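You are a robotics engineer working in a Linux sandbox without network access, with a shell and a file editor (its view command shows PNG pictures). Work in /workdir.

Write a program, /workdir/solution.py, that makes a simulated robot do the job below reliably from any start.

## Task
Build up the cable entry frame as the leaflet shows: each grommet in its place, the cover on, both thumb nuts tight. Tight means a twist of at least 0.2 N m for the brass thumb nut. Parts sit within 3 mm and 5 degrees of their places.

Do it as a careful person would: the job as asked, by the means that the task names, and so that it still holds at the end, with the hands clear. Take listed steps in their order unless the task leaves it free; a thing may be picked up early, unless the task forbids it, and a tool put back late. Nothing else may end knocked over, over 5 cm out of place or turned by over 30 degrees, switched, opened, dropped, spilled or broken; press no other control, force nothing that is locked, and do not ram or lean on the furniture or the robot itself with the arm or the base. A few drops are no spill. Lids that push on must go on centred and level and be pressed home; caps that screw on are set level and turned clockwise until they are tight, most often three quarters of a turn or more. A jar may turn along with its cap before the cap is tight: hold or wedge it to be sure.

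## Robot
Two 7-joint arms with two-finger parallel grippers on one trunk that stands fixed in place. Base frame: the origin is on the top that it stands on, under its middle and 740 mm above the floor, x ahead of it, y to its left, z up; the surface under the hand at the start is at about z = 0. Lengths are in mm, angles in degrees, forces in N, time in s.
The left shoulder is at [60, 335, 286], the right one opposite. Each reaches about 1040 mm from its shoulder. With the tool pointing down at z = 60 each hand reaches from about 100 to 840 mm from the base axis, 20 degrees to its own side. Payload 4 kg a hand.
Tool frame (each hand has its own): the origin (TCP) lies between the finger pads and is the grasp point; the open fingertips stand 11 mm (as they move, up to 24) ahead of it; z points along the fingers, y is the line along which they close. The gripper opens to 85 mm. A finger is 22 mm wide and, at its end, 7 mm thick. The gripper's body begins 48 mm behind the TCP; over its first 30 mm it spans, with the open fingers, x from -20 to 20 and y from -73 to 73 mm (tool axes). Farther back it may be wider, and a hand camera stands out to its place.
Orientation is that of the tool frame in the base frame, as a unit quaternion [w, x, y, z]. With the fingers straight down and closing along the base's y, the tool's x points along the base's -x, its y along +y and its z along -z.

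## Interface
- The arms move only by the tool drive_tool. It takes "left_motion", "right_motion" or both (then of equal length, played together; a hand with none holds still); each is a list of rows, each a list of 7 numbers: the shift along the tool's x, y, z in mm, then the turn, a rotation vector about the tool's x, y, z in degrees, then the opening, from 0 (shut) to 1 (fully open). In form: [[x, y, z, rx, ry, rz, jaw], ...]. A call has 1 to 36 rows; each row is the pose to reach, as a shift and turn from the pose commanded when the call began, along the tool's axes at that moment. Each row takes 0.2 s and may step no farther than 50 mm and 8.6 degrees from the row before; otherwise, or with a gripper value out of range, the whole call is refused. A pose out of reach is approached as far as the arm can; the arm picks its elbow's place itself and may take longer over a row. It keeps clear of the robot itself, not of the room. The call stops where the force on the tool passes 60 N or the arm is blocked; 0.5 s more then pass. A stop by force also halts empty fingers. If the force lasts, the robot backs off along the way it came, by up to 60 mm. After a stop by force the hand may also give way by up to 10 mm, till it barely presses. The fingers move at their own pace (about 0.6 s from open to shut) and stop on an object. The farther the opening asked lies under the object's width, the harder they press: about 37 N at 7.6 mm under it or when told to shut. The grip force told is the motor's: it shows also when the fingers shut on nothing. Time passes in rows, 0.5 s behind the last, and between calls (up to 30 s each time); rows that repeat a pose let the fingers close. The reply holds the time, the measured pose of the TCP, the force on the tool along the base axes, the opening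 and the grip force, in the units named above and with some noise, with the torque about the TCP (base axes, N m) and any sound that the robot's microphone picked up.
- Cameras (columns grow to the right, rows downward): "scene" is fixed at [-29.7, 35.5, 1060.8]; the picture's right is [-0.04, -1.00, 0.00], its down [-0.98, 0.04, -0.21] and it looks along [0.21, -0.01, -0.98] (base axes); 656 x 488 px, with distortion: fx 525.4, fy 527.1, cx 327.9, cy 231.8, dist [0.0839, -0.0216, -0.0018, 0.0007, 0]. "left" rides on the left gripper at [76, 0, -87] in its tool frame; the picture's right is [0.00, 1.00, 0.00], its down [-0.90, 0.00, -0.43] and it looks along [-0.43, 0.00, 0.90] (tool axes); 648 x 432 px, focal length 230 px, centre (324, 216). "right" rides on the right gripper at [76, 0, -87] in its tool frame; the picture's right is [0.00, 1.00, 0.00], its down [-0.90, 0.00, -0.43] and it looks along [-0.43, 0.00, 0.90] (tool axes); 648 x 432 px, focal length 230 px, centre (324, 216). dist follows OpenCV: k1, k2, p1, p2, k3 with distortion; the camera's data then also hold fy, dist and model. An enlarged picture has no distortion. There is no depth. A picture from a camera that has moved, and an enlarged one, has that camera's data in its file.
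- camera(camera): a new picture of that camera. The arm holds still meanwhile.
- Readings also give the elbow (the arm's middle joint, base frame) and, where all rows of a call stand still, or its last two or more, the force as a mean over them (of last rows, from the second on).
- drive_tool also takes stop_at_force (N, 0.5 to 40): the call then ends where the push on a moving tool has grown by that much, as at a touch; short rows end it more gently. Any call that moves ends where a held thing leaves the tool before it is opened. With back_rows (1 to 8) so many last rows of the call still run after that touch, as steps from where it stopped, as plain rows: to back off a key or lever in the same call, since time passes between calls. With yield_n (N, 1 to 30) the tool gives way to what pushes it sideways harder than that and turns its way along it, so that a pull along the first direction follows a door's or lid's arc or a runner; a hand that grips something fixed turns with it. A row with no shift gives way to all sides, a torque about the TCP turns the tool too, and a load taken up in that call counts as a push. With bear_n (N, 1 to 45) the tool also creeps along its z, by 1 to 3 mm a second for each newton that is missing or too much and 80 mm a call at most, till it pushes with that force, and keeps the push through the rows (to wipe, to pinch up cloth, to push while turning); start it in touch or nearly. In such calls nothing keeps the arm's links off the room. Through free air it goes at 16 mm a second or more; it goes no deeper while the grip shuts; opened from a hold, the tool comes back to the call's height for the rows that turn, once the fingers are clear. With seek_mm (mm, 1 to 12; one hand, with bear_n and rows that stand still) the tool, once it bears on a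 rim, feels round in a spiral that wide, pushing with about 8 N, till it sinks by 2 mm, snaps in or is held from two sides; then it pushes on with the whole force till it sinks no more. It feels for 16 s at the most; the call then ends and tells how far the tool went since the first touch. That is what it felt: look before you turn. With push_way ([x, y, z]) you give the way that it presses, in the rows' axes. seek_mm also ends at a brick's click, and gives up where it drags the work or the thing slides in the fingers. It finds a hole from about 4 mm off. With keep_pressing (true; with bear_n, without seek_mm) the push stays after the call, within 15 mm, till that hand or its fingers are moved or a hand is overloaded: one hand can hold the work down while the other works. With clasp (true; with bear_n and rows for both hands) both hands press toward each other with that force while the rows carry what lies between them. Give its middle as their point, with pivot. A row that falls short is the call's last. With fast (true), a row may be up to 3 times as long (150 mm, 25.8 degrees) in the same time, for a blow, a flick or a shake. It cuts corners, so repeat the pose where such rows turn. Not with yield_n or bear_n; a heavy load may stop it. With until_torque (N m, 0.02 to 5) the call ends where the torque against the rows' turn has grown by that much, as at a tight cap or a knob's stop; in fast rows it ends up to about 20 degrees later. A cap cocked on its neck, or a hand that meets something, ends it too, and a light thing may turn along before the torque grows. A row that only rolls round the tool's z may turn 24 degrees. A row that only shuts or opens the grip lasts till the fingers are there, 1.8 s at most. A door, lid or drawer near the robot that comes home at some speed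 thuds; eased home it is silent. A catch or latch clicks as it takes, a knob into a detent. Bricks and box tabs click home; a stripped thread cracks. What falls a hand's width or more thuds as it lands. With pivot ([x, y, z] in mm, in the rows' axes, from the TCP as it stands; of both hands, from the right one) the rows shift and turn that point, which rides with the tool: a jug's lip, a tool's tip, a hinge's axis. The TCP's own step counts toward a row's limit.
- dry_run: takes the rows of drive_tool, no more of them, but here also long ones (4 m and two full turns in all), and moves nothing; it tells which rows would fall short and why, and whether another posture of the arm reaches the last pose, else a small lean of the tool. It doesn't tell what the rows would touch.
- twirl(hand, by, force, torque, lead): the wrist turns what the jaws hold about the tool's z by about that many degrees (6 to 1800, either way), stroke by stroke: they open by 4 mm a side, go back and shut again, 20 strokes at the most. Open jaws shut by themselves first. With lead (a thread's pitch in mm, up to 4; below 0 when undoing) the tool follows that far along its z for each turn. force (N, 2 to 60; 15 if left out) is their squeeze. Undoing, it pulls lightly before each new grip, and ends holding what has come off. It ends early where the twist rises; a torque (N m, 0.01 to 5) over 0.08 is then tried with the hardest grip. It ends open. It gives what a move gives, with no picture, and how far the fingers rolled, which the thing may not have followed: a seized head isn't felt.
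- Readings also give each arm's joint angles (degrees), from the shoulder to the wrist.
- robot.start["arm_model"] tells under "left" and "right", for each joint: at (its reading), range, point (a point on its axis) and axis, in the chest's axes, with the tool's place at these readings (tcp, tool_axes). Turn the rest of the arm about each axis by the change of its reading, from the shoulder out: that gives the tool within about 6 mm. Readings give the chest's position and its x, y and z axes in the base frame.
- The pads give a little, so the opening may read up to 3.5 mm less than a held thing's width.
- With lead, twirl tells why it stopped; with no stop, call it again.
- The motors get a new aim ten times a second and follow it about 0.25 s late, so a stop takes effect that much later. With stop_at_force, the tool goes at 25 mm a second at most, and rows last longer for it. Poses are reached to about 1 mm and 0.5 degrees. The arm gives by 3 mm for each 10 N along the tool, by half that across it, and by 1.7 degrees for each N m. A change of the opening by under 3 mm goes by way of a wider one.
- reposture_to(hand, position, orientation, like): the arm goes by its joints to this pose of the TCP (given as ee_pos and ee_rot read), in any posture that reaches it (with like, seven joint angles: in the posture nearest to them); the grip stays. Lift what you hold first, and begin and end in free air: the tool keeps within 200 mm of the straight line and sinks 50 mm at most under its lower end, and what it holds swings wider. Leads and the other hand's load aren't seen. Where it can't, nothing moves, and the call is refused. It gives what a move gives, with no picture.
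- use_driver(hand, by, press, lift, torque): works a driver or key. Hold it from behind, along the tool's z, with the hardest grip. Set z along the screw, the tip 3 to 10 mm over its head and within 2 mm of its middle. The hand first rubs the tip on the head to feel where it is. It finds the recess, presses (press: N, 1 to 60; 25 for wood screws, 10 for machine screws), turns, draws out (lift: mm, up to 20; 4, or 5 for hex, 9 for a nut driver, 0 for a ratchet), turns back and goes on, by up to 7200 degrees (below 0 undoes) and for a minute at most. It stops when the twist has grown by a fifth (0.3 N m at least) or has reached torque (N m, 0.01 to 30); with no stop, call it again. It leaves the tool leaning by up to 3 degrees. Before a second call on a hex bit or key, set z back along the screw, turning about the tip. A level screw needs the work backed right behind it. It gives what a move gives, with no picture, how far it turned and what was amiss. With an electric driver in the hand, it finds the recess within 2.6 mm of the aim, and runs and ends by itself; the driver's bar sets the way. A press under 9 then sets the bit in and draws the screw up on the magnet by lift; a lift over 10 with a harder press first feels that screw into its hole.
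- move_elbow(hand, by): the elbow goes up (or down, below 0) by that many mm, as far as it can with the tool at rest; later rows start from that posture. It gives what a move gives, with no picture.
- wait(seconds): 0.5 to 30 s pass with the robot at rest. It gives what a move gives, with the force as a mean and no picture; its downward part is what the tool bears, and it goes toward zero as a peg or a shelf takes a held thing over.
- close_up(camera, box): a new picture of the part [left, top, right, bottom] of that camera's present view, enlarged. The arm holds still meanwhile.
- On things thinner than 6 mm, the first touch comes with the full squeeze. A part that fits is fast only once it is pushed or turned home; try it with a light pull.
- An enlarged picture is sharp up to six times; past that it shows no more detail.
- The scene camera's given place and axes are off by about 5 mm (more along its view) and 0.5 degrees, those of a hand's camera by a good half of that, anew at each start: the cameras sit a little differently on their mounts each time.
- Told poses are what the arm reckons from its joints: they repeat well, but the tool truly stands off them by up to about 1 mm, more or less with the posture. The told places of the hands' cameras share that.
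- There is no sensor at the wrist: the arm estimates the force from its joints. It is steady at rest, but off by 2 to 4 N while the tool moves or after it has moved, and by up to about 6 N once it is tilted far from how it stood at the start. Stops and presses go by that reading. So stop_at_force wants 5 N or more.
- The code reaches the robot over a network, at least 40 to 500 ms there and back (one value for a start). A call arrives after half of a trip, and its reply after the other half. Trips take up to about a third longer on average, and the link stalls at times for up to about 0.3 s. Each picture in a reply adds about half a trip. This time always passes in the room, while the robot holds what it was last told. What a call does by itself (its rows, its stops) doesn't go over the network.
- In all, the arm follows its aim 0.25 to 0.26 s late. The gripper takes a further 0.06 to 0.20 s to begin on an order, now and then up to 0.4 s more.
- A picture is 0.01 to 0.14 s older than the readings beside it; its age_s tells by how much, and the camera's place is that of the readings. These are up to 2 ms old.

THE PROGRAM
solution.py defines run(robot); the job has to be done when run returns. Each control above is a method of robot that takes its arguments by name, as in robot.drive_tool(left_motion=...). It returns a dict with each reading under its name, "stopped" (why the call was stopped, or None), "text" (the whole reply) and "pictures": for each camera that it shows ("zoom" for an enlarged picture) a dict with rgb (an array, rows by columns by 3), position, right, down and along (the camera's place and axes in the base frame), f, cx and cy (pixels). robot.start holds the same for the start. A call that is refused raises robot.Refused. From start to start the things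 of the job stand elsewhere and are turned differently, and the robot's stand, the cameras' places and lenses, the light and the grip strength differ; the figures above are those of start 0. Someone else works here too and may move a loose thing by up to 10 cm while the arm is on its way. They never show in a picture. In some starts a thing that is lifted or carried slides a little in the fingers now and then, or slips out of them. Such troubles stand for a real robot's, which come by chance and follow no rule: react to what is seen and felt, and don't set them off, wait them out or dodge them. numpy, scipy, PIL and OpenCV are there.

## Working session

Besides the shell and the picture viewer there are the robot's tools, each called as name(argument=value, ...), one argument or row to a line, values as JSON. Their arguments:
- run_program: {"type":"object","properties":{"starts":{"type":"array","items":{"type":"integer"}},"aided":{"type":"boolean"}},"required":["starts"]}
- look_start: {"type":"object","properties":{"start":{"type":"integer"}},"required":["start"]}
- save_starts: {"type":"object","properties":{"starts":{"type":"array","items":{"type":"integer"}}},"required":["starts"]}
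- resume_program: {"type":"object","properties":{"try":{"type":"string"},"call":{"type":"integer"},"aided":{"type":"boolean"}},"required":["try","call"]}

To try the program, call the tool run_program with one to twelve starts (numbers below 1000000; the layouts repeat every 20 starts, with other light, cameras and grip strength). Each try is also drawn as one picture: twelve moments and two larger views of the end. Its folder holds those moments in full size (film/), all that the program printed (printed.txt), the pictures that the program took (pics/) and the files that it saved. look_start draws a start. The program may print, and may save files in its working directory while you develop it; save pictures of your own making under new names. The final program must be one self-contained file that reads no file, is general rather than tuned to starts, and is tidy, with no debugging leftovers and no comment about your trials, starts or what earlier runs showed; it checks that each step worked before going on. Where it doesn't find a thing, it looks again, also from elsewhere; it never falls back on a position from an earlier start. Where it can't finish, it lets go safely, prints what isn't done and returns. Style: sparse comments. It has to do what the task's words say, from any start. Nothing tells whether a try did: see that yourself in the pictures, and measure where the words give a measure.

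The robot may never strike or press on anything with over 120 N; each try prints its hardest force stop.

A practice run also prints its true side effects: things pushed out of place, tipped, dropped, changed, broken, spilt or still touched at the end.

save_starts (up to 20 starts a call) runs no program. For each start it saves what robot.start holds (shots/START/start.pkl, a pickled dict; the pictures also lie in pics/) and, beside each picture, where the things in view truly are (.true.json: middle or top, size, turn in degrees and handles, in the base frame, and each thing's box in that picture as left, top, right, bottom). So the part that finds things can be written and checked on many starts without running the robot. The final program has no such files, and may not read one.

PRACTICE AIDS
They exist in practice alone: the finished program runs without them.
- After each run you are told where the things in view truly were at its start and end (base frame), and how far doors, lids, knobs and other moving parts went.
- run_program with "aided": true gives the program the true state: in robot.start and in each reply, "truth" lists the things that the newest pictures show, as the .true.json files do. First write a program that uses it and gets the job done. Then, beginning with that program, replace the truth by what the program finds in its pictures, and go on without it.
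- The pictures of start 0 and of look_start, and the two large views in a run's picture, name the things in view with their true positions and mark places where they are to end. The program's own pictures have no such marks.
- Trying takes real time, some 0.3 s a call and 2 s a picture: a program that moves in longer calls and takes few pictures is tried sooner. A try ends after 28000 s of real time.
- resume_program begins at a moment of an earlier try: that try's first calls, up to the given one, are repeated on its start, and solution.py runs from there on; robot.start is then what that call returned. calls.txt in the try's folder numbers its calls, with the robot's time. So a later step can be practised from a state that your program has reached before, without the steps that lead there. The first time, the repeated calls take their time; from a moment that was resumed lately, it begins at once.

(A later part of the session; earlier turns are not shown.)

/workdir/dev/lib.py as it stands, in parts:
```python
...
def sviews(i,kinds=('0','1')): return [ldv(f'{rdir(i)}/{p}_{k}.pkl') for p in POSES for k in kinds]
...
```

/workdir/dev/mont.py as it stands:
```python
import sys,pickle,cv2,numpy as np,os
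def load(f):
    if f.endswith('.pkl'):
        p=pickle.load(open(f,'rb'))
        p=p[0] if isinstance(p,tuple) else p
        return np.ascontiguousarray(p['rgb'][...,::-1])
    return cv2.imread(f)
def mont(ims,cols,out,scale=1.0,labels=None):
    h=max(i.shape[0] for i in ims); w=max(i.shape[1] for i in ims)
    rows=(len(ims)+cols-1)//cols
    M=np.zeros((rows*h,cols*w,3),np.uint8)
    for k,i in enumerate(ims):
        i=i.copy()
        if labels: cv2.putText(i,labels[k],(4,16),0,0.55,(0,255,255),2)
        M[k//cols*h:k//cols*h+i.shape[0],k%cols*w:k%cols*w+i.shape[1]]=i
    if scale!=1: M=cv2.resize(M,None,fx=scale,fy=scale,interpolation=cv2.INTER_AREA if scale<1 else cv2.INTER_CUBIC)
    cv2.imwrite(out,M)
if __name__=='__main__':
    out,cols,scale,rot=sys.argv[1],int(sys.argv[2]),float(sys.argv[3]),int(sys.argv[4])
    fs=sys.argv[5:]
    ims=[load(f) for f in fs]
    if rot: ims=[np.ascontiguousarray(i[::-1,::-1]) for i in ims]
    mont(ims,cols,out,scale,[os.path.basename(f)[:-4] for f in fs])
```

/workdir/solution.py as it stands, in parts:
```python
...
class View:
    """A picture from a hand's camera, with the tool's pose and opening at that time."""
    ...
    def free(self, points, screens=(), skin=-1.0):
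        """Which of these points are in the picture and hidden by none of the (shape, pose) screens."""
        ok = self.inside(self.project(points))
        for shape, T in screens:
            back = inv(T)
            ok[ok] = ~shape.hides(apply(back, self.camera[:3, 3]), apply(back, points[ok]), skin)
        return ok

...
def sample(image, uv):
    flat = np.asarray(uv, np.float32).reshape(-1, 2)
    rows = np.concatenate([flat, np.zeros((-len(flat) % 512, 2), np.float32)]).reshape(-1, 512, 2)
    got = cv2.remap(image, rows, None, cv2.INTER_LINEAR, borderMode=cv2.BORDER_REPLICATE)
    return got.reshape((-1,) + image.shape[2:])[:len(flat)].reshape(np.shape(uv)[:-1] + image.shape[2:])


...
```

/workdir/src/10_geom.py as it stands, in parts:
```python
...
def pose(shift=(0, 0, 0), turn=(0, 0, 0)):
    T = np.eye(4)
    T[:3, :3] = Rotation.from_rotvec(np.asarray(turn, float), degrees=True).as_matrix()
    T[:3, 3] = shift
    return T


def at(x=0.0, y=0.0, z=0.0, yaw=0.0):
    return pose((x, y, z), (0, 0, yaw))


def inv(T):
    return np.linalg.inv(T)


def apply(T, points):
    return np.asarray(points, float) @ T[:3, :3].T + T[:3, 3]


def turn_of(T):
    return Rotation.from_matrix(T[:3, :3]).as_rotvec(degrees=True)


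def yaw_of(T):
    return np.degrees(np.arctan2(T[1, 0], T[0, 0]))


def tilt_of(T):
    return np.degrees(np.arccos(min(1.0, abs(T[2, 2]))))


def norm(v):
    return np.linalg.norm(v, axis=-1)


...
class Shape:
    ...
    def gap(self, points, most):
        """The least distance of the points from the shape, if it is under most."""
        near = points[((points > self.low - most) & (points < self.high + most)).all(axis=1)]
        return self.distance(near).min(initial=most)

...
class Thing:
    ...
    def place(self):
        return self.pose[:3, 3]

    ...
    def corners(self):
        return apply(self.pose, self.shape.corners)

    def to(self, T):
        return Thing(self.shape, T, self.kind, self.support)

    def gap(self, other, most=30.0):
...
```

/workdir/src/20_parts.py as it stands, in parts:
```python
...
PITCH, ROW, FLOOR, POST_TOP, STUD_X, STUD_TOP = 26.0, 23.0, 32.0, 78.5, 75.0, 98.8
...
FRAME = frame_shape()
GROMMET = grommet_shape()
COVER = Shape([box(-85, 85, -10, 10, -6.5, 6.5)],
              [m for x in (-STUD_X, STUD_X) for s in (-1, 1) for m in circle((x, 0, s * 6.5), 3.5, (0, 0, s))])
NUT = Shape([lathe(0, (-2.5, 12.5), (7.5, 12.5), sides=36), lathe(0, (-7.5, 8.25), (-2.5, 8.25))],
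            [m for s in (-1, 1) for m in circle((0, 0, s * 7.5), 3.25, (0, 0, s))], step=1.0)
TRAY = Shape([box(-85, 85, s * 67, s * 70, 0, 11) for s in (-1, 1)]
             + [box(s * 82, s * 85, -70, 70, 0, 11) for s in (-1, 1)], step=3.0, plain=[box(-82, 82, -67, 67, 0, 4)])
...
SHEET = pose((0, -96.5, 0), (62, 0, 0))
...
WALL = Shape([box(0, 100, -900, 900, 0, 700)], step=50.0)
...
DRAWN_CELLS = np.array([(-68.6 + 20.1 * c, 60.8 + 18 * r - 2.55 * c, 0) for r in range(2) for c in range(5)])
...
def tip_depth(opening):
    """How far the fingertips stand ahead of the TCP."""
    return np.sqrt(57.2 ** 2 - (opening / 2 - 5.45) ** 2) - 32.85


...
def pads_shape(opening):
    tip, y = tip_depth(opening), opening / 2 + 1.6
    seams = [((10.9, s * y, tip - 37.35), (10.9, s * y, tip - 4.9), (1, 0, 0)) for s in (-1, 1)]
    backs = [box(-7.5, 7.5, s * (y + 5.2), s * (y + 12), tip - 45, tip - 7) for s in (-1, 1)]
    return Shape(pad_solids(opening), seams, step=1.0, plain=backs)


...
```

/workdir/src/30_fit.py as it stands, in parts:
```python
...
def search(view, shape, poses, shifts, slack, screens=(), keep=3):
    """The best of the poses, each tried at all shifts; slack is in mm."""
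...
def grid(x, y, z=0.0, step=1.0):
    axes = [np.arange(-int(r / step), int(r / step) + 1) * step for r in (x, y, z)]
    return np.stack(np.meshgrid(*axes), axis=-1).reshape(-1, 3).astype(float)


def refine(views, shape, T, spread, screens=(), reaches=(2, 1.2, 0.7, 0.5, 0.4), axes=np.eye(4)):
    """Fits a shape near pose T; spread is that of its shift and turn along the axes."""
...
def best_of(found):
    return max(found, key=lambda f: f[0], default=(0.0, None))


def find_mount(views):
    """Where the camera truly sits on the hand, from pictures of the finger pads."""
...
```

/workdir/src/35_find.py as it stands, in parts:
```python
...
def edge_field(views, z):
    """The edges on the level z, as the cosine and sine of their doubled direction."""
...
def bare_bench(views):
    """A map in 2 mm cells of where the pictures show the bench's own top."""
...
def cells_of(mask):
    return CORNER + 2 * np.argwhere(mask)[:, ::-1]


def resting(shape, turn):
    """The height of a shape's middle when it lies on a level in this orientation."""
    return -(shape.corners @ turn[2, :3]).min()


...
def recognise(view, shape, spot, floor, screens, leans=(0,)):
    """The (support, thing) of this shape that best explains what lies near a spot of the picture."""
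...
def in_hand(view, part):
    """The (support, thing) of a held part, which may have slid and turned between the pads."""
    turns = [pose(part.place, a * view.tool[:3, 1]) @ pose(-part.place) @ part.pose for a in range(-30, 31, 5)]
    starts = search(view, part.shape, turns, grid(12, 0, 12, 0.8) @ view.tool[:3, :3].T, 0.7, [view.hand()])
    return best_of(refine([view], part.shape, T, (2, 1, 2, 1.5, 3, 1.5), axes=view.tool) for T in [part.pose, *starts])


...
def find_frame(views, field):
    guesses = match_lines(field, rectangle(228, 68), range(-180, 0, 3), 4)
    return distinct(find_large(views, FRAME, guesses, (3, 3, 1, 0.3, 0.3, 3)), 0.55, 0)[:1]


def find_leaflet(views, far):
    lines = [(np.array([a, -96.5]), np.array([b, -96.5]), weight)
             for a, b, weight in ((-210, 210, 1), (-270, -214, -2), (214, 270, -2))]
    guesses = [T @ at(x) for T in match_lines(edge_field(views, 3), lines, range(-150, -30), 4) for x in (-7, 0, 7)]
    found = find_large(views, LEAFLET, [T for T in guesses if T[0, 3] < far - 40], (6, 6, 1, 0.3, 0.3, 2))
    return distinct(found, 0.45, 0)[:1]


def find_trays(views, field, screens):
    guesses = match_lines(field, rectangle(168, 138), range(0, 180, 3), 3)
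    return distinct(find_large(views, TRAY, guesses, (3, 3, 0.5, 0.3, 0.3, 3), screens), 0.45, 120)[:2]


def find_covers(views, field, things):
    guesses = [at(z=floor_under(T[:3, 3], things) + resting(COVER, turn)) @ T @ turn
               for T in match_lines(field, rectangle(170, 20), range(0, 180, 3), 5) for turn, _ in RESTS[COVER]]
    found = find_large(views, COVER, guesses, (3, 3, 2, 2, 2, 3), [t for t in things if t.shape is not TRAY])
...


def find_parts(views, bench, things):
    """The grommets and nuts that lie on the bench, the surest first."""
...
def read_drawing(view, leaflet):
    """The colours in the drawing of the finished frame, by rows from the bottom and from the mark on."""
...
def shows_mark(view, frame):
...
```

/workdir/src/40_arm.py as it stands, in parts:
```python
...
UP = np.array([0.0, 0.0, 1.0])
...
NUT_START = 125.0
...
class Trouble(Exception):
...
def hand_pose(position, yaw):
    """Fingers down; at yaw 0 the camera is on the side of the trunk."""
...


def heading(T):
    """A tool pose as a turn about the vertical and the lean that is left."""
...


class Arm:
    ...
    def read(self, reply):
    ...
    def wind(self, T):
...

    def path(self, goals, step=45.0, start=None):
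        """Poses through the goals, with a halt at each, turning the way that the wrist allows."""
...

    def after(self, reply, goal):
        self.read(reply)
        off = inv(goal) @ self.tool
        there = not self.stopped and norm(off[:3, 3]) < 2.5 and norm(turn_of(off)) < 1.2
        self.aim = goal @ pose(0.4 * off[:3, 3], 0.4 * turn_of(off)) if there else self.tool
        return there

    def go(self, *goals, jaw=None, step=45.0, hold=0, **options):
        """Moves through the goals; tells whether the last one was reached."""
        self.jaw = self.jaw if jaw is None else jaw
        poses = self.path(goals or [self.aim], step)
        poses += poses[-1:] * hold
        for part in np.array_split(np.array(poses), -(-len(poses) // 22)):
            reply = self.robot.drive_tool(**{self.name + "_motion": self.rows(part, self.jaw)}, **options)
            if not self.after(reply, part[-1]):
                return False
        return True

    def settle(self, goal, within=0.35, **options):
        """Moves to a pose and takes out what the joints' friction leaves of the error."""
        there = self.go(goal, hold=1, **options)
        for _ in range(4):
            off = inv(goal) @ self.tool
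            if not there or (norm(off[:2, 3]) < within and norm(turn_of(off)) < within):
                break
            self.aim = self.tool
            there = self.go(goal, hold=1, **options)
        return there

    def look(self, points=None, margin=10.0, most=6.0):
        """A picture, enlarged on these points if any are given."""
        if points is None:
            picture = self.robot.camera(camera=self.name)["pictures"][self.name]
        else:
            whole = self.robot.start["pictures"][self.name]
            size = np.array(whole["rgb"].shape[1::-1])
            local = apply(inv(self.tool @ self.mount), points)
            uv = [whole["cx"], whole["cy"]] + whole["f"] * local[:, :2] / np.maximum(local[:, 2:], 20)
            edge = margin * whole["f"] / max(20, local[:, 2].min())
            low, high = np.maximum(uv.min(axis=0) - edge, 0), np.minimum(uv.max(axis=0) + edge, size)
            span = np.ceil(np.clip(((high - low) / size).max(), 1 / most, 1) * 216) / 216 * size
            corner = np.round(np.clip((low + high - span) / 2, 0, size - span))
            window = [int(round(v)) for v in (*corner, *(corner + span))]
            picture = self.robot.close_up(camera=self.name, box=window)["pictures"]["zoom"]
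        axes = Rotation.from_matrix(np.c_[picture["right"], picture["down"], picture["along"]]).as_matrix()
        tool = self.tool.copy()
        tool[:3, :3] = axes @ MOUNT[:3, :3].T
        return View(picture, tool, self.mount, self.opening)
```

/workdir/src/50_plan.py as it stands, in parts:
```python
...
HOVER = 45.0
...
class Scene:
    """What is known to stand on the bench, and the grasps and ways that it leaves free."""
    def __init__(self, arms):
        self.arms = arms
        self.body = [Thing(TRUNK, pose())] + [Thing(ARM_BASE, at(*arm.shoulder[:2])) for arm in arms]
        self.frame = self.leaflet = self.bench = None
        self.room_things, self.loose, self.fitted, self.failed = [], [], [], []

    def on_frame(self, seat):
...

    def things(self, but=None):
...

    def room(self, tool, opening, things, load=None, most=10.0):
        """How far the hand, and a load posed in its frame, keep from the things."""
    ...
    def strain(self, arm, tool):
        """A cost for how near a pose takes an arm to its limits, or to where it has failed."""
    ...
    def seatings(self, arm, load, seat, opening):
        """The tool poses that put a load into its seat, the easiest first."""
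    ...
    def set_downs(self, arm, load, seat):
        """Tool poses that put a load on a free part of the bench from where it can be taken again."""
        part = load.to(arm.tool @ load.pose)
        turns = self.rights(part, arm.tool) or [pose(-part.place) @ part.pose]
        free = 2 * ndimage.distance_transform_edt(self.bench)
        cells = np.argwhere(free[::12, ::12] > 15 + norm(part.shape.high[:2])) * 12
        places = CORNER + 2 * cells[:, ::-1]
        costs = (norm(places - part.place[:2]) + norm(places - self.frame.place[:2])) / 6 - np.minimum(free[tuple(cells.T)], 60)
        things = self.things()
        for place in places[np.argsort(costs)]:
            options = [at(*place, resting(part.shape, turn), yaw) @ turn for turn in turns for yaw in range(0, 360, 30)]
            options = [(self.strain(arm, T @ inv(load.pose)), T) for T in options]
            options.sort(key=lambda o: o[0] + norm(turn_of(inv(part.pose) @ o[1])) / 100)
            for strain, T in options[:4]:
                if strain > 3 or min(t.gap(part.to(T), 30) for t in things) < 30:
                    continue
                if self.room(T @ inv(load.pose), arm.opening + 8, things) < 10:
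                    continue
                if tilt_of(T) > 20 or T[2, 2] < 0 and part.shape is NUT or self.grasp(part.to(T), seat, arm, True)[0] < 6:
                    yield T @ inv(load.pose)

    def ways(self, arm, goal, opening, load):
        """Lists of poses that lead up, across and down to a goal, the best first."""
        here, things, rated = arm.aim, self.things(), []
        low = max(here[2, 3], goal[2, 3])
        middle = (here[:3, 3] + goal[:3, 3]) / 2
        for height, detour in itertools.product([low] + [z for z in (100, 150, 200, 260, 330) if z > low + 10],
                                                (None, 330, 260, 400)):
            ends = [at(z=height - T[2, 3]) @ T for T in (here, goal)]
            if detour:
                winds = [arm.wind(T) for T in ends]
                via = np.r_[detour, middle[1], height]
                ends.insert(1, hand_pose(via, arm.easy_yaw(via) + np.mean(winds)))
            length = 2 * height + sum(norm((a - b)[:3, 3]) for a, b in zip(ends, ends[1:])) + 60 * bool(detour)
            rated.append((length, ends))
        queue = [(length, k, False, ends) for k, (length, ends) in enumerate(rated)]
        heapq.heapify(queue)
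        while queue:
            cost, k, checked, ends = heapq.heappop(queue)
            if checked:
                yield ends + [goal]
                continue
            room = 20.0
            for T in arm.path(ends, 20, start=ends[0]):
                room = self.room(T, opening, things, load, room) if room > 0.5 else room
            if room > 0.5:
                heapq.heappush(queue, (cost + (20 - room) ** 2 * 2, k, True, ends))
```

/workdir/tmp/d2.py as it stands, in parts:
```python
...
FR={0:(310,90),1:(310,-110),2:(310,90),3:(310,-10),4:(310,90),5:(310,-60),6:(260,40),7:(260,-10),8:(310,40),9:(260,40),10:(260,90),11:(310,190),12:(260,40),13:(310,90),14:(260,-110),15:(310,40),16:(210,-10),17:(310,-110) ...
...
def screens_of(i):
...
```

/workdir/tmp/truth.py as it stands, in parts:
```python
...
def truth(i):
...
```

```bash
cd /workdir && df -h . | tail -1; ls runs/010_start0/pics | head -30 | tr '\n' ' '; cat runs/010_start0/calls.txt | cut -c1-200 | head; python - <<'E'
s=open('/workdir/src/40_arm.py').read()
old=s[s.index('    def after('):s.index('    def look(')]
new='''    def after(self, reply, goal):
        """Takes in the reply to a move; tells whether the tool got to its goal."""
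        self.read(reply)
        off = inv(goal) @ self.tool
        error = max(norm(off[:3, 3]), 2 * norm(turn_of(off)))
        self.aim = self.tool if self.stopped or error > 2 else goal @ pose(0.4 * off[:3, 3], 0.4 * turn_of(off))
        return not self.stopped and error < 6

    def follow(self, poses, **options):
        for part in np.array_split(np.array(poses), -(-len(poses) // 22)):
            reply = self.robot.drive_tool(**{self.name + "_motion": self.rows(part, self.jaw)}, **options)
            if not self.after(reply, part[-1]):
                return False
        return True

    def go(self, *goals, jaw=None, step=45.0, **options):
        self.jaw = self.jaw if jaw is None else jaw
        poses = self.path(goals or [self.aim], step)
        return self.follow(poses + poses[-1:], **options)

    def settle(self, goal, within=0.35):
        """Moves to a pose and takes out what the joints' friction leaves of the error."""
        there = self.go(goal, step=30)
        for _ in range(4):
            off = inv(goal) @ self.tool
            if not there or (norm(off[:2, 3]) < within and norm(turn_of(off)) < within):
                break
            self.aim = self.tool
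            there = self.go(goal)
        return there

    def check(self, done):
        if not done:
            raise Trouble(f"the {self.name} hand stopped: {self.stopped or 'it fell short of its goal'}")

'''
s=s.replace(old,new)
open('/workdir/src/40_arm.py','w').write(s)
E
cat > src/60_job.py <<'E'

# ---------------------------------------------------------------- the job

STRIPS = ((300, 450, 150), (370, 400, 100), (240, 490, 170))
NUT_LANDING = 5.7


class Job:
    def __init__(self, robot):
        self.robot = robot
        self.arms = [Arm(robot, "left"), Arm(robot, "right")]
        self.scene = Scene(self.arms)
        self.active = self.load = None
        self.steps, self.doubts = [], []
        self.width, self.viewpoint, self.unsure = 0.0, 0, True

    # ------------------------------------------------------------ moving about

    def travel(self, arm, goal, jaw=None, then=None):
        """Takes a hand to a pose by a free way, if there is one and it can go on from there."""
        if self.active and self.active is not arm:
            self.park(self.active)
        self.active = arm
        for way in itertools.islice(self.scene.ways(arm, goal, max(arm.opening, jaw or 0), self.load), 5):
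            if arm.reaches(way if then is None else way + [then]):
                arm.check(arm.go(*way, jaw=jaw, step=30 if self.load else 45))
                return True
        return False

    def park(self, arm):
        places = [(x, arm.side * y, 330) for x, y in ((300, 520), (350, 450))]
        if not any(self.travel(arm, hand_pose(place, arm.side * 90), 85) for place in places):
            raise Trouble(f"the {arm.name} hand finds no way to its rest")
        self.active = None

    def regard(self, points, stands):
        """Pictures of the points, each from the next of the tool poses that an arm can take."""
        for stand in stands:
            for arm in sorted(self.arms, key=lambda a: self.scene.strain(a, stand) + (a is not self.active)):
                if np.isfinite(self.scene.strain(arm, stand)) and self.travel(arm, stand, 85):
                    yield arm.look(points)
                    break

    # ------------------------------------------------------------ looking round

    def calibrate(self, arm):
        found = []
        for x in (300, 360, 240):
            self.travel(arm, hand_pose((x, arm.side * 450, 330), arm.side * 90))
            views = []
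            for jaw in (34, 85):
                arm.go(jaw=jaw)
                views.insert(0, arm.look(apply(arm.tool, pads_shape(arm.opening).corners), 3))
            found.append(find_mount(views))
            if found[-1][0] > 0.7:
                break
        support, mount = best_of(found)
        arm.mount = mount if support > 0.5 else arm.mount

    def survey(self):
        """Looks over the whole bench and takes stock of all that lies on it."""
        scene, views = self.scene, []
        x, outer, inner = STRIPS[self.viewpoint % len(STRIPS)]
        first, second = sorted(self.arms, key=lambda a: a is not self.active)
        for arm, y in ((first, inner), (first, outer), (second, outer), (second, inner)):
            if self.travel(arm, hand_pose((x, arm.side * y, 330), arm.side * 90), 85):
                views += [arm.look(grid(165, 170, step=165) + (middle, arm.side * y, 0), 2) for middle in (165, 475)]
        bench = bare_bench(views) if views else np.zeros(1, bool)
        if not bench.any():
            raise Trouble("the bench is not seen")
        far, field = cells_of(bench)[:, 0].max() - 35, edge_field(views, 9)
        scene.frame = scene.frame or next(iter(find_frame(views, field)), None)
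        scene.leaflet = next(iter(find_leaflet(views, far)), scene.leaflet)
        if not scene.frame or not scene.leaflet:
            self.viewpoint += 1
            raise Trouble("the frame or the leaflet is not seen")
        scene.bench, scene.loose = bench, []
        scene.furniture = [scene.leaflet, Thing(WALL, at(max(far, scene.leaflet.corners[:, 0].max())))]
        scene.furniture += find_trays(views, field, scene.things())
        if not any(seat.shape is COVER for seat in scene.fitted):
            scene.loose += find_covers(views, field, scene.things())
        scene.loose += find_parts(views, bench, scene.things())

    def face_views(self):
        """Pictures of the face of the frame that should bear the mark."""
        frame = self.scene.frame
        stands = [hand_pose(apply(frame.pose, (0, -ahead, 160)), yaw_of(frame.pose) + 90 + turn)
                  for ahead, turn in ((35, 0), (35, 30), (35, -30), (5, 0), (5, 40), (5, -40))]
        return self.regard(apply(frame.pose, [(x, -10, z) for x in (-88, 88) for z in (20, 107)]), stands)

    def find_mark(self):
        for _ in range(2):
            for view in itertools.islice(self.face_views(), 2):
                support, frame = refine([view], FRAME, self.scene.frame.pose, (2, 2, 1, 0.2, 0.2, 1),
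                                        reaches=(3, 2, 1.2, 0.7, 0.5))
                if support > 0.45:
                    self.scene.frame = frame
                if shows_mark(view, self.scene.frame):
                    return
            self.scene.frame.pose = self.scene.frame.pose @ at(yaw=180)
        raise Trouble("the orange mark is not seen on the frame")

    def read_leaflet(self):
        leaflet = self.scene.leaflet
        stands = [hand_pose(apply(leaflet.pose, (x, y, 330)), yaw)
                  for x, y in ((-30, -270), (-30, -220), (40, -250)) for yaw in (90, -90)]
        for view in self.regard(apply(leaflet.pose @ SHEET, grid(85, 55, step=5) + DRAWN_CELLS.mean(axis=0)), stands):
            rows = read_drawing(view, leaflet)
            if rows:
                return rows
        raise Trouble("the leaflet cannot be read")

    def prepare(self):
        self.find_mark()
        rows = self.read_leaflet()
        print("The leaflet shows, from the mark on: bottom row", *rows[0], "- top row", *rows[1])
        self.steps = [[Thing(GROMMET, at((c - 2) * PITCH, 0, FLOOR + (r + 0.5) * ROW), kind)
                       for c, kind in enumerate(row)] for r, row in enumerate(rows)]
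        self.steps.append([Thing(COVER, at(z=POST_TOP + 6.5), "cover")])
        self.steps.append([Thing(NUT, at(x, 0, POST_TOP + 20.5), "nut") for x in (-STUD_X, STUD_X)])

    # ------------------------------------------------------------ taking a part

    def plan(self, part, seat, near=False):
        direct = self.scene.grasp(part, seat, self.active, True, near)
        if direct[0] < 12:
            return direct
        cost, grasp = self.scene.grasp(part, seat, self.active, False, near)
        return min(direct, (cost + 12, grasp), key=lambda p: p[0])

    def choose(self, seats):
        """The part to take next and its seat: sure parts first, then those that are easy to take."""
        def distrust(part):
            return 30 * sum(norm(part.place - place) < 15 for place in self.doubts) + 400 * max(0, 0.55 - part.support)

        options = [(distrust(part) + norm(part.place - self.active.aim[:3, 3]) / 300, part, seat)
                   for seat in seats for part in self.scene.loose if part.kind == seat.kind]
        if not options or min(distrust(o[1]) for o in options) > 10 and self.viewpoint < len(STRIPS):
            self.viewpoint += 1
            raise Trouble("nothing is seen of: " + ", ".join(seat.kind for seat in seats))
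        best = (np.inf, None, None)
        for cost, part, seat in sorted(options, key=lambda o: o[0]):
            if cost + 2 < best[0]:
                best = min(best, (cost + self.plan(part, seat)[0], part, seat), key=lambda b: b[0])
        if best[1] is None:
            self.viewpoint += 1
            raise Trouble("there is no room to take: " + ", ".join(seat.kind for seat in seats))
        return best[1:]

    def look_again(self, arm, part):
        view, others = arm.look(part.corners, 16), self.scene.things(but=part)
        where = (view, part.shape, part.place, part.place[2] - resting(part.shape, part.pose), others)
        support, seen = recognise(*where)
        if support < 0.8:
            support, seen = best_of([(support, seen), recognise(*where, leans=(12, 24))])
        if support < 0.52:
            self.doubts.append(part.place)
            raise Trouble(f"the {name_of(part)} is not where it was seen")
        part.pose, part.support = seen.pose, 1.0
        for tray in others:
            if tray.shape is TRAY and tray.gap(part) < 12:
                support, seen = refine([view], TRAY, tray.pose, (2, 2, 0.3, 0.1, 0.1, 0.5), [part], (3, 2, 1.2, 0.7))
                tray.pose = seen.pose if support > 0.4 else tray.pose

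    def close_in(self, part, seat):
        """Brings a hand over a part and returns the grasp that suits it as seen from there."""
        seen = False
        for _ in range(12):
            grasp = self.plan(part, seat, seen)[1]
            if not grasp:
                break
            arm, above = grasp.arm, at(z=HOVER) @ grasp.tool
            off = inv(arm.aim) @ above
            if seen and arm is self.active and norm(off[:3, 3]) < 12 and norm(turn_of(off)) < 20:
                if arm.reaches([above, grasp.tool]):
                    return grasp
            elif self.travel(arm, above, grasp.jaw, grasp.tool):
                self.look_again(arm, part)
                seen = True
                continue
            self.scene.failed.append((arm, grasp.tool))
        self.doubts.append(part.place)
        raise Trouble(f"no hand gets at the {name_of(part)}")

    def holds(self):
        return self.load is not None and self.width - 4.5 < self.active.opening < self.width + 3

    def take(self, grasp, part):
        arm = grasp.arm
        arm.check(arm.go(at(z=HOVER - 10) @ grasp.tool, jaw=grasp.jaw))
        if not arm.go(grasp.tool, stop_at_force=10):
            self.scene.failed.append((arm, grasp.tool))
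            arm.check(False)
        arm.go(jaw=grasp.width - 9)
        self.load, self.width = part.to(inv(arm.tool) @ part.pose), grasp.width
        if not self.holds():
            raise Trouble(f"the fingers missed the {name_of(part)}")
        self.scene.loose.remove(part)
        rise = max(HOVER, POST_TOP + 25 - part.place[2]) if part.gap(self.scene.frame) < 3 else HOVER
        arm.check(arm.go(at(z=rise) @ arm.aim, step=20))

    def measure_load(self, view):
        held = self.load.to(view.tool @ self.load.pose)
        support, seen = in_hand(view, held)
        if not self.holds():
            raise Trouble(f"the {name_of(held)} is no longer held")
        if support > 0.35:
            self.load = held.to(inv(view.tool) @ seen.pose)

    def release(self, rise=HOVER):
        arm, self.load = self.active, None
        arm.go(jaw=min(85, arm.opening + 9))
        arm.check(arm.go(at(z=rise) @ arm.aim, step=30))

    def put_down(self):
        """Sets the load on a free spot, upright if the grip allows, so that it can be taken anew."""
        arm, seat = self.active, next(s for step in self.steps for s in step if s.shape is self.load.shape)
        self.measure_load(arm.look(apply(arm.tool @ self.load.pose, self.load.shape.corners), 14))
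        for tool in itertools.islice(self.scene.set_downs(arm, self.load, seat), 10):
            if self.travel(arm, at(z=25) @ tool, then=tool):
                arm.go(at(z=-3) @ tool, stop_at_force=8)
                if self.holds() and arm.tool[2, 3] - tool[2, 3] > 3:
                    self.measure_load(arm.look(apply(arm.tool @ self.load.pose, self.load.shape.corners), 14))
                part = self.load.to(arm.tool @ self.load.pose)
                if self.holds() and part.corners[:, 2].min() > 4:
                    continue
                self.scene.loose.append(part)
                return self.release()
        raise Trouble(f"there is no free spot for the {name_of(self.load)}")

    # ------------------------------------------------------------ fitting a part

    def measure_frame(self, view, screens):
        scene = self.scene
        support, frame = refine([view], FRAME, scene.frame.pose, (1.2, 1.2, 0.6, 0.1, 0.1, 0.15),
                                screens + [scene.on_frame(seat) for seat in scene.fitted])
        scene.frame = frame if support > 0.4 else scene.frame

    def insert(self, seat):
        """Lowers the load into its seat; tells whether it got there."""
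        arm, scene, shape = self.active, self.scene, seat.shape
        entry = (POST_TOP if shape is GROMMET else STUD_TOP) + shape.high[2] - seat.place[2]
        landing = NUT_LANDING if shape is NUT else 0.0
        aside = 30 * scene.frame.pose[:3, 1] * (shape is COVER)
        for push in (12, 18, 25):
            tools = scene.seatings(arm, self.load, seat, self.width)
            if not any(self.travel(arm, pose(aside + (entry + 25) * UP) @ T, then=T) for T in tools):
                return False
            near = apply(scene.frame.pose, grid(30, 10, 20, 10) + (seat.place[0], 0, seat.place[2] + entry - 20))
            view = arm.look(np.r_[apply(arm.tool @ self.load.pose, shape.corners), near], 6)
            self.measure_load(view)
            self.measure_frame(view, [self.load.to(view.tool @ self.load.pose)])
            tools = scene.seatings(arm, self.load, seat, self.width)
            tools = [T for T in tools if norm(turn_of(inv(arm.aim) @ T)) < 25]
            if not tools:
                return False
            arm.check(arm.go(at(z=entry + 12) @ tools[0], step=30))
            arm.check(arm.settle(at(z=entry + 3) @ tools[0]))
            arm.go(at(z=landing - 3) @ tools[0], stop_at_force=8 if shape is NUT else push)
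            arm.check(self.holds())
            short = (arm.tool @ self.load.pose)[2, 3] - scene.on_frame(seat).place[2] - landing
            if short < 2.5 and self.start_thread() if shape is NUT else short < 1.3:
                return True
            arm.check(arm.go(at(z=tools[0][2, 3] + entry + 15 - arm.aim[2, 3]) @ arm.aim, step=20))
        return False

    def start_thread(self):
        """Turns the held nut onto its stud and tries it with a light pull."""
        arm = self.active
        centre, start = (arm.tool @ self.load.pose)[:3, 3], arm.tool
        turns = np.linspace(0, 2 * NUT_START, 33)
        arm.follow([at(*centre - (1.2 + turn / 360) * UP, -turn) @ pose(-centre) @ start for turn in turns])
        low = arm.tool
        arm.go(at(z=4) @ low)
        fast = arm.tool[2, 3] - low[2, 3] < 2 and arm.force[2] < -3
        arm.check(self.holds())
        if fast:
            arm.go(low)
        return fast

    def tighten(self, seat):
        """Runs the nut down its stud until the twist rises twice at the same spot."""
        arm, target = self.active, self.scene.on_frame(seat).place
        grip = target[2] + tip_depth(25) - 2.5
        arm.go(jaw=36)
        self.load = None
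        arm.settle(hand_pose([*target[:2], grip + NUT_LANDING - 0.7], heading(arm.aim)[0]), 0.5)
        for _ in range(10):
            down = arm.tool[2, 3] < grip - 1.5
            reply = self.robot.twirl(hand=arm.name, by=90 if down or arm.stopped else 720, force=15,
                                     torque=0.25 if down else 0.35, lead=1.0)
            arm.read(reply)
            arm.aim, arm.jaw = arm.tool, arm.opening
            if "twist" in (arm.stopped or "") and reply["fingers rolled"] < 20:
                return True
        return False

    def height_in_seat(self, seat):
        """How far above its seat a picture shows the part, or None if it does not show it."""
        arm, target = self.active, self.scene.on_frame(seat)
        view = arm.look(np.r_[target.corners, target.corners + 20 * UP], 14)
        self.measure_frame(view, [target])
        target, screens = self.scene.on_frame(seat), self.scene.things()
        rises = np.outer(np.arange(-2, 50, 0.5), UP)
        starts = [target.pose, *search(view, seat.shape, [target.pose], rises, 0.6, view.screens(screens, target.corners))]
        support, seen = best_of(refine([view], seat.shape, T, (0.4, 0.4, 2, 0.7, 0.7, 0.3), screens, (1.2, 0.7, 0.5))
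                                for T in starts)
        return seen.place[2] - target.place[2] if support > 0.5 else None

    def fit_next(self, seats):
        part, seat = self.choose(seats)
        grasp = self.close_in(part, seat)
        self.take(grasp, part)
        if not (grasp.direct and self.insert(seat)):
            return self.put_down()
        if seat.shape is NUT and not self.tighten(seat):
            raise Trouble("the nut does not come tight")
        self.release(max(HOVER, STUD_TOP - seat.place[2] + 10))
        height = self.height_in_seat(seat) or 0.0
        if height > 2:
            self.scene.loose.append(part.to(at(z=height) @ self.scene.on_frame(seat).pose))
        else:
            self.scene.fitted.append(seat)

    # ------------------------------------------------------------ the whole of it

    def clear_hand(self):
        if self.holds():
            self.put_down()
        elif self.active and self.active.tool[2, 3] < 250:
            self.release(HOVER + 20)
        self.load = None

    def open_seats(self):
        return [left for step in self.steps if (left := [seat for seat in step if seat not in self.scene.fitted])]

    def work(self):
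        for arm in self.arms:
            self.calibrate(arm)
        setbacks = 0
        for _ in range(60):
            try:
                if self.unsure:
                    self.clear_hand()
                    self.survey()
                    self.unsure = False
                if not self.steps:
                    self.prepare()
                if not self.open_seats():
                    return
                self.fit_next(self.open_seats()[0])
            except (Trouble, self.robot.Refused) as trouble:
                print("Looking again:", trouble)
                self.unsure, setbacks = True, setbacks + 1
                if setbacks > 12:
                    return

    def finish(self):
        try:
            self.clear_hand()
            if self.active:
                self.park(self.active)
        except (Trouble, self.robot.Refused) as trouble:
            print("The hands are not clear:", trouble)
        missing = [name_of(seat) for step in self.open_seats() for seat in step]
        if not self.steps:
            print("Not done: nothing is fitted.")
        elif missing:
            print("Not done, still to be fitted:", ", ".join(missing))
        else:
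            print("Done: all grommets are in place, the cover is on and both nuts are tight.")


def name_of(part):
    return part.kind + " grommet" * (part.shape is GROMMET)


def run(robot):
    job = Job(robot)
    try:
        job.work()
    except (Trouble, robot.Refused) as trouble:
        print("Giving up:", trouble)
    job.finish()
E
sed -i 's/room_things/furniture/g' src/50_plan.py
cat > tmp/p1.py <<'E'
exec(open('tmp/d2.py').read().split("\nif __name__")[0])
class FakeRobot:
    def __init__(s,i): s.start=pickle.load(open(f'shots/{i}/start.pkl','rb'))
def world(i):
    job=Job(FakeRobot(i)); sc=job.scene; T=truth(i)
    sc.frame=Thing(FRAME,at(*FR[i],0,-90)); sc.leaflet=screens_of(i)[0]
    sc.furniture=[sc.leaflet,Thing(WALL,at(FR[i][0]+392))]+[Thing(TRAY,at(*t['centre'][:2],0,t['yaw'])) for t in T if 'tray' in t['name']]
    for t in T:
        for key,shape in(('grommet',GROMMET),('nut',NUT),('cover',COVER)):
            if key in t['name']: sc.loose.append(Thing(shape,at(*t['centre'][:2],t['centre'][2]-.5,t['yaw']),t['name'].split()[0] if key=='grommet' else key))
    rows=[['grey','blue','black','grey','red'],['green','red','grey','blue','black']]
    job.find_mark=lambda:0; job.read_leaflet=lambda:rows
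    import io,contextlib
    with contextlib.redirect_stdout(io.StringIO()): job.prepare()
    return job
if __name__=='__main__':
  for i in range(int(sys.argv[1]), int(sys.argv[2])):
    job=world(i); sc=job.scene; sc.bench=bare_bench(sviews(i)); job.active=job.arms[0]
    for a in job.arms: a.aim=a.tool=hand_pose((300,a.side*450,330),a.side*90); a.wrist=-a.side*a.wind(a.aim)
    out=[];t0=time.time(); worst=0
    def move(arm,T,op,load=None):
        w=next(sc.ways(arm,T,op,load),None)
        arm.aim=arm.tool=T; arm.wrist=-arm.side*arm.wind(T)
        return '!' if w is None else '^%.0f'%w[0][2,3]*int(w[0][2,3]>160)+'v'*(len(w)>3)
    while job.open_seats():
        t1=time.time()
        try: part,seat=job.choose(job.open_seats()[0])
        except Trouble as e: out.append(str(e)); break
        c,g=job.plan(part,seat); arm=g.arm
        if arm is not job.active: a=job.active; a.aim=a.tool=hand_pose((300,a.side*520,330),a.side*90); a.wrist=-a.side*a.wind(a.aim)
        job.active=arm
        m=move(arm,at(z=45)@g.tool,g.jaw)
        load=part.to(inv(g.tool)@part.pose); sc.loose.remove(part); arm.opening=g.width
        tag=f"{part.kind[:3]}{arm.name[0].upper()}"+(f" {c:.0f}" if c>3 else '')+m
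        if g.direct:
            T=sc.seatings(arm,load,seat,g.width)[0]
            tag+=move(arm,at(z=135-seat.place[2]-20*(seat.shape is GROMMET))@T,g.width,load); sc.fitted.append(seat)
        else:
            T=next(sc.set_downs(arm,load,seat),None)
            tag+=f' STAGE{part.place[:2].round()} w{g.width:.0f} j{g.jaw:.0f} tilt{tilt_of(g.tool):.0f} ->'
            if T is None: out.append(tag+' NONE'); break
            tag+=str((T@load.pose)[:2,3].round())+move(arm,at(z=25)@T,g.width,load); sc.loose.append(load.to(T@load.pose))
        out.append(tag); worst=max(worst,time.time()-t1)
    print(i,'; '.join(out),'| %.1f s worst %.1f'%(time.time()-t0,worst))
E
export OMP_NUM_THREADS=1 OPENBLAS_NUM_THREADS=1; (python tmp/p1.py 0 10 > tmp/o1.txt 2>&1 & python tmp/p1.py 10 20 > tmp/o2.txt 2>&1; wait); cat tmp/o1.txt tmp/o2.txt
```

```text
/dev/vda        252G  2.3G   79G   3% /
000_left.json 000_left.png 000_right.json 000_right.png 000_scene.json 000_scene.png 005_zoom.json 005_zoom.png 007_zoom.json 007_zoom.png 008_left.json 008_left.png 010_zoom.json 010_zoom.png 011_zoom.json 011_zoom.png 013_left.json 013_left.png 014_zoom.json 014_zoom.png 015_zoom.json 015_zoom.png 016_zoom.json 016_zoom.png 020_zoom.json 020_zoom.png 022_zoom.json 022_zoom.png 023_right.json 023_right.png 1 3.2 s drive_tool
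2 6.4 s drive_tool
3 8.3 s drive_tool
4 8.4 s close_up
5 10.5 s drive_tool
6 10.7 s close_up
7 12.0 s camera
8 12.2 s close_up
9 12.4 s close_up
10 14.9 s drive_tool
0 greL^330; bluL; blaL; redL; greL; redR^330; greR; greR; blaL^330; bluL; covL 6^260^330; nutL; nutL 5^163 | 2.3 s worst 0.7
1 greR^330; bluL^330; greL; redL; blaL; bluL; greL; blaR^330; greL^330; redR 8^330; covRv; nutR; nutL^330^330 | 2.5 s worst 0.5
2 greL^330; bluL; blaL; greL; redR^330; greL^330; blaL; redL; bluL; greL 16 STAGE[119. 227.] w25 j39 tilt30 ->[156. 124.]; greR^330v; covR; nutR; nutR | 3.3 s worst 0.5
3 redL^330; bluL; blaL; greL; greR^330; blaR; bluR; redR; greR; greR 8; covL^330; nutR^330; nutR | 2.0 s worst 0.5
4 blaL^330; redL; greL; greL; bluR^330; greR; redR; bluL 17^330 STAGE[157. 448.] w25 j39 tilt30 ->[180. 268.]; bluR 6^330^330; blaR 17 STAGE[ 138. -261.] w25 j39 tilt45 ->[ 156. -188.]; blaL^330; greL 17 STAGE[207. 395.] w20 j34 tilt30 ->[180. 292.]; greR 4^330; covL 20^330 STAGE[491. 368.] w20 j34 tilt15 ->[  60. -164.]!; covLv; nutL; nutL | 7.1 s worst 1.5
5 greL^330; blaL; bluL; greL; redR^330; bluR; greR; redR; greR 4; blaR 16 STAGE[ 176. -297.] w25 j39 tilt30 ->[ 180. -164.]; blaL^330; covL; nutL; nutL 11^163 | 3.5 s worst 0.7
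6 bluR^330; blaR; redR; greR; greR; greR; greR; redL^330; bluL 7; blaL 15 STAGE[312.  -7.] w25 j39 tilt0 ->[180. -20.]; blaL; covL; nutL; nutL | 3.7 s worst 0.7
7 bluL^330; blaL; greL; greR^330vv; redR; bluR; greR; redR; greR 13 STAGE[322. -50.] w25 j39 tilt0 ->[ 180. -116.]; greL^330; blaL 16 STAGE[187. 379.] w25 j39 tilt30 ->[108. 196.]v; blaR 5^330v; covL^330; nutL; nutL 4^161 | 6.9 s worst 1.3
8 redL^330; bluL; greR^330; blaR; greR; bluR; redR; greL^330; blaL; greL 4; covLv; nutL; nutL 3^330^330 | 2.9 s worst 0.7
9 bluL^330; greL; blaL; greR^330v; redR; blaR; greR; bluL 6^330; redL 18 STAGE[160. 358.] w20 j34 tilt30 ->[132. 196.]; redR^330; greL 18^330 STAGE[116. 440.] w25 j39 tilt45 ->[276. 436.]; greL 4; covL; nutL; nutL 5^163 | 7.1 s worst 1.7
10 greL^330; bluL; blaL; greL; redR^330; greR; blaR 4; redL 4^330; bluL 13^200; greL 17 STAGE[106. 235.] w25 j39 tilt30 ->[156. 196.]; greR^330; covL^330; nutL; nutL | 4.6 s worst 0.8
11 greL^330; greL; blaL; redL; bluR 16^330 STAGE[177. 265.] w25 j39 tilt0 ->[228. 292.]; bluR; redR; greL^330; greL; bluL 16 STAGE[200. 386.] w20 j34 tilt30 ->[108. 172.]; bluR^330v; blaR 17 STAGE[116. 245.] w25 j39 tilt45 ->[108. 172.]; blaR; covL^330; nutL; nutR^330 | 6.7 s worst 2.0
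12 blaL^330; greL; bluL; greL; redL; bluL; greL; blaR^330; redR 15 STAGE[ 465. -273.] w25 j39 tilt30 ->[ 396. -164.]v; redR; greR 19 STAGE[ 49. 246.] w25 j34 tilt45 ->[132. 172.]; greR^260; covL^330; nutL; nutL 4^161 | 5.3 s worst 1.1
13 blaL^330; greL; bluL; redL; greL; greR^330; redL^330; blaL; greR 5^330; bluR 4; covL^330; nutL; nutL | 2.3 s worst 0.4
14 bluL^330; greL; blaL; redL; greR^330; greR; blaR; greR 4; bluR 16 STAGE[205. -98.] w25 j39 tilt15 ->[180. -20.]v; bluR; redL 19^330 STAGE[ 111. -250.] w25 j39 tilt45 ->[  36. -212.]; redL^330^330; covL; nutR^330; nutL 4^330 | 5.8 s worst 1.1
15 greL^330; redL; bluL; blaL; greR^330; blaR; redR 3; greR 4^330^330; greL 8^330; bluL 16 STAGE[194. 417.] w25 j39 tilt30 ->[180. 244.]; bluR^330; covL^330; nutL; nutL | 3.7 s worst 0.8
16 greL^330; bluL; redR^330v; greR^330^330; blaR 5; bluR; greL^330; greR 9^330; blaL 16^330 STAGE[115.  31.] w20 j34 tilt15 ->[132. -44.]; blaL; redL 15v STAGE[ 203. -395.] w25 j39 tilt30 ->[ 348. -308.]; redR^330; covR; nutR; nutR | 7.0 s worst 1.0
17 blaL^330; redL; bluR^330; greR; greR; bluR; blaL^330v; greR^330; greR; redR; covL^330v; nutL 6^161; nutR 17^330 STAGE[ 185. -450.] w25 j39 tilt30 ->[ 204. -212.]; nutL^330 | 8.2 s worst 3.1
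18 bluL^330; greL; greR^330; redR; blaR 4; bluL^330; greR 9^330^330; greR 14 STAGE[88. 82.] w20 j34 tilt15 ->[180.  28.]; greR; blaL 15^330^200; redL 15^330 STAGE[577. 107.] w20 j34 tilt15 ->[444. 124.]; redL; covLv; nutL; nutR^330 | 8.2 s worst 1.1
19 blaR^330; redR; greR; greR; bluL^330; redL; bluL 3; greR 17^330 STAGE[ 85. 200.] w20 j34 tilt30 ->[156. 124.]; greR; greR 17 STAGE[ 166. -358.] w25 j39 tilt30 ->[ 132. -164.]; greL^330; blaR 19^330 STAGE[ 294. -435.] w25 j39 tilt30 ->[ 372. -452.]; blaR; covR; nutR; nutL 16^330 STAGE[ 140. -248.] w25 j39 tilt15 ->[ 132. -164.]; nutL | 10.0 s worst 2.8
```

```bash
cd /workdir && python - <<'E'
s=open('src/50_plan.py').read()
old=s[s.index('        free = 2 * ndimage'):s.index('    def ways(')]
new='''        free = 2 * ndimage.distance_transform_edt(self.bench)
        cells = np.argwhere(free[::12, ::12] > 28) * 12
        places = CORNER + 2 * cells[:, ::-1]
        costs = (norm(places - part.place[:2]) + norm(places - self.frame.place[:2])) / 8
        costs += np.maximum(0, 190 - places[:, 0]) / 2 - np.minimum(free[tuple(cells.T)], 55)
        things = self.things()
        for place in places[np.argsort(costs)[:120]]:
            options = [at(*place, resting(part.shape, turn), yaw) @ turn for turn in turns for yaw in range(0, 360, 20)]
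            options = [T for T in options if self.strain(arm, T @ inv(load.pose)) < 3
                       and sample(free.astype(np.float32), (part.to(T).corners[:, :2] - CORNER) / 2).min() > 12]
            options.sort(key=lambda T: self.strain(arm, T @ inv(load.pose)) + norm(turn_of(inv(part.pose) @ T)) / 100)
            for T in options[:5]:
                tool, upright = T @ inv(load.pose), tilt_of(T) < 20 and (T[2, 2] > 0 or part.shape is not NUT)
                if min(t.gap(part.to(T)) for t in things) > 20 and self.room(tool, arm.opening + 9, things) >= 10:
                    if not upright or self.grasp(part.to(T), seat, arm, True)[0] < 6:
                        yield tool
                        break

'''
s=s.replace(old,new).replace("free = 2 * ndimage.distance_transform_edt(self.bench)","free = 2 * ndimage.distance_transform_edt(self.bench).astype(np.float32)").replace("sample(free.astype(np.float32),","sample(free,")
open('src/50_plan.py','w').write(s)
E
cat > dev/log.py <<'E'

import pickle as _pk, time as _time, traceback as _tb
np.set_printoptions(precision=1, suppress=True, linewidth=250)
_LOG = open('log.txt', 'w'); _META = []; _J = {}
def _log(*a):
    print('%6.1f %5.0f' % (_J.get('t', 0), _time.process_time()), *a, file=_LOG, flush=True)
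def _d(x):
    if isinstance(x, Thing): return f'<{x.kind} {x.place} yaw{yaw_of(x.pose):.1f} z{np.round(x.pose[2, :3], 2).tolist()} s{x.support:.2f}>'
    if isinstance(x, Grasp): return f'<grasp {x.arm.name} {_d(x.tool)} w{x.width:.0f} j{x.jaw:.0f} direct={x.direct}>'
    if isinstance(x, Arm): return x.name
    if isinstance(x, View): return f'view{x.number}'
    if isinstance(x, np.ndarray) and x.shape == (4, 4): return f'[{x[:3, 3]} h{heading(x)[0]:.1f} {heading(x)[1][:2]}]'
    if isinstance(x, (tuple, list)): return '(' + ', '.join(map(_d, x)) + ')'
    if isinstance(x, float): return '%.2f' % x
    return str(x)[:80]
def _wrap(owner, name, before=False, after=None):
    f = getattr(owner, name) if owner else globals()[name]
    def g(*a, **k):
        if before: _log('>', name, _d(list(a[1:] if owner else a)))
        r = f(*a, **k)
        if after: _log('  =', name, after(r, *a))
        return r
    setattr(owner, name, g) if owner else globals().__setitem__(name, g)
def _read(self, reply, f=Arm.read):
    f(self, reply); _J['t'] = reply['time_s']
Arm.read = _read
def _look(self, *a, f=Arm.look, **k):
    v = f(self, *a, **k); v.number = len(_META)
    job = _J['job']
    _META.append(dict(png=cv2.imencode('.png', v.rgb)[1], f=v.f, cx=v.centre[0] + .5, cy=v.centre[1] + .5, tool=v.tool, mount=v.mount, opening=v.opening, arm=self.name,
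                      load=None if job.load is None else (job.load.kind, job.load.pose), frame=job.scene.frame and job.scene.frame.pose, fitted=[(s.kind, s.pose) for s in job.scene.fitted]))
    _pk.dump(_META[-1], open(f'v{v.number:03d}.pk', 'wb')); _META[-1] = None
    _log('  look', v.number, self.name, 'f%.0f' % v.f)
    return v
Arm.look = _look
_wrap(Arm, 'follow', after=lambda r, a, poses: f"{a.name} {len(poses)} {_d(a.tool)} err{a.tool[:3, 3] - poses[-1][:3, 3]} F{a.force} o{a.opening} q7 {a.wrist} {'' if r else 'FAILED'} {a.stopped or ''} {a.reply.get('sound', '')}")
def _reaches(self, goals, f=Arm.reaches):
    dry = self.robot.dry_run; texts = []
    class R:
        Refused = self.robot.Refused
        def dry_run(_, **k):
            try: r = dry(**k)
            except Exception as e: texts.append('REFUSED ' + str(e)); raise
            texts.append(r['text']); return r
    robot, self.robot = self.robot, R()
    try: r = f(self, goals)
    finally: self.robot = robot
    if not r: _log('  UNREACHED', self.name, _d(goals), texts)
    return r
Arm.reaches = _reaches
for _n in ('take', 'insert', 'put_down', 'tighten', 'survey', 'park', 'release', 'clear_hand'): _wrap(Job, _n, True)
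_wrap(Job, 'survey', after=lambda r, j: '\n      '.join(map(_d, [j.scene.frame, *j.scene.furniture, *j.scene.loose])))
_wrap(Job, 'choose', after=lambda r, *a: _d(r))
_wrap(Job, 'plan', after=lambda r, *a: _d(r))
_wrap(Job, 'insert', after=lambda r, *a: r)
_wrap(Job, 'start_thread', after=lambda r, *a: r)
_wrap(Job, 'tighten', after=lambda r, *a: r)
_wrap(Job, 'height_in_seat', after=lambda r, *a: _d(r))
_wrap(Job, 'look_again', after=lambda r, j, a, p: _d(p))
_wrap(Job, 'measure_load', after=lambda r, j, v: f'{j.load.place} lean {np.round(j.load.pose[:2, 2] * 57.3, 1)}')
_wrap(Job, 'measure_frame', after=lambda r, j, *a: _d(j.scene.frame))
_wrap(None, 'in_hand', after=lambda r, *a: '%.2f' % r[0])
_wrap(None, 'find_mount', after=lambda r, *a: '%.2f' % r[0])
_wrap(None, 'shows_mark', after=lambda r, *a: r)
def _refine(views, shape, *a, f=refine, **k):
    r = f(views, shape, *a, **k)
    if shape is FRAME: _log('    frame fit %.2f' % r[0], _d(r[1]))
    return r
refine = _refine
def _recognise(view, *a, f=recognise, **k):
    r = f(view, *a, **k)
    if view.tool[2, 3] < 250: _log('    recognise', _d(r))
    return r
recognise = _recognise
def _init(self, robot, f=Job.__init__):
    f(self, robot); _J['job'] = self
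    tw = robot.twirl
    def twirl(**k):
        r = tw(**k); h = k['hand']
        _J['t'] = r['time_s']; _log('  twirl', k['by'], k['torque'], r[h + '_ee_pos'], r['fingers rolled'], r['strokes'], r['stopped'], r.get('sound', ''))
        return r
    try: robot.twirl = twirl
    except Exception as e: _log('no twirl log', e)
Job.__init__ = _init
_print = print
def print(*a, **k):
    _print(*a, **k)
    if 'file' not in k: _log('PRINT', *a)
_run = run
def run(robot):
    _run(robot)
    job = _J['job']
    if DEV_FINAL and job.steps:
        next(job.face_views()); job.park(job.active)
    _print('t %.0f cpu %.0f looks %d' % (_J['t'], _time.process_time(), len(_META)))
DEV_FINAL = True
E
cat >> dev/lib.py <<'E'
def lv(run,n):
    d=glob.glob(f'/workdir/runs/{run}')[0]; p=pickle.load(open(f'{d}/v{n:03d}.pk','rb')); p['rgb']=cv2.imdecode(p['png'],1)
    v=View(p,p['tool'],p['mount'],p['opening']); v.name=f'{run}/{n}'; v.meta=p
    return v
SH={'nut':NUT,'cover':COVER}
def show(run,ns,cols=3,out='tmp/a.png'):
    ims=[]
    for n in ns:
        im=np.ascontiguousarray(lv(run,n).rgb[::-1,::-1,::-1]); cv2.putText(im,str(n),(5,20),0,.7,(0,255,255),2); ims.append(im)
    mont(ims,cols,out)
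E
cat > build.sh <<'E'
#!/bin/sh
cd /workdir; cat src/*.py "$@" > solution.py; python -m pyflakes solution.py 2>/dev/null; python -c "import ast;ast.parse(open('solution.py').read())"
E
chmod +x build.sh; ./build.sh dev/log.py; export OMP_NUM_THREADS=1; python tmp/p1.py 4 5;  python tmp/p1.py 14 15
```

```text
4 blaL^330; redL; greL; greL; bluR^330; greR; redR; bluL 17^330 STAGE[157. 448.] w25 j39 tilt30 ->[252. 484.]; bluL 3; greL 17 STAGE[207. 395.] w20 j34 tilt30 ->[180. 292.]; greR 4^330^330; blaR 17 STAGE[ 138. -261.] w25 j39 tilt45 ->[ 180. -164.]; blaL^330; covL 19 STAGE[491. 368.] w20 j34 tilt15 ->[396. 148.]^330; covL; nutL; nutL | 8.1 s worst 1.8
14 bluL^330; greL; blaL; redL; greR^330; greR; blaR; greR 4; bluR 16 STAGE[205. -98.] w25 j39 tilt15 ->[348. -92.]; bluR; redL 19^330 STAGE[ 111. -250.] w25 j39 tilt45 ->[ 348. -116.]; redL; covL; nutR^330; nutL 4^330 | 5.9 s worst 1.2
```

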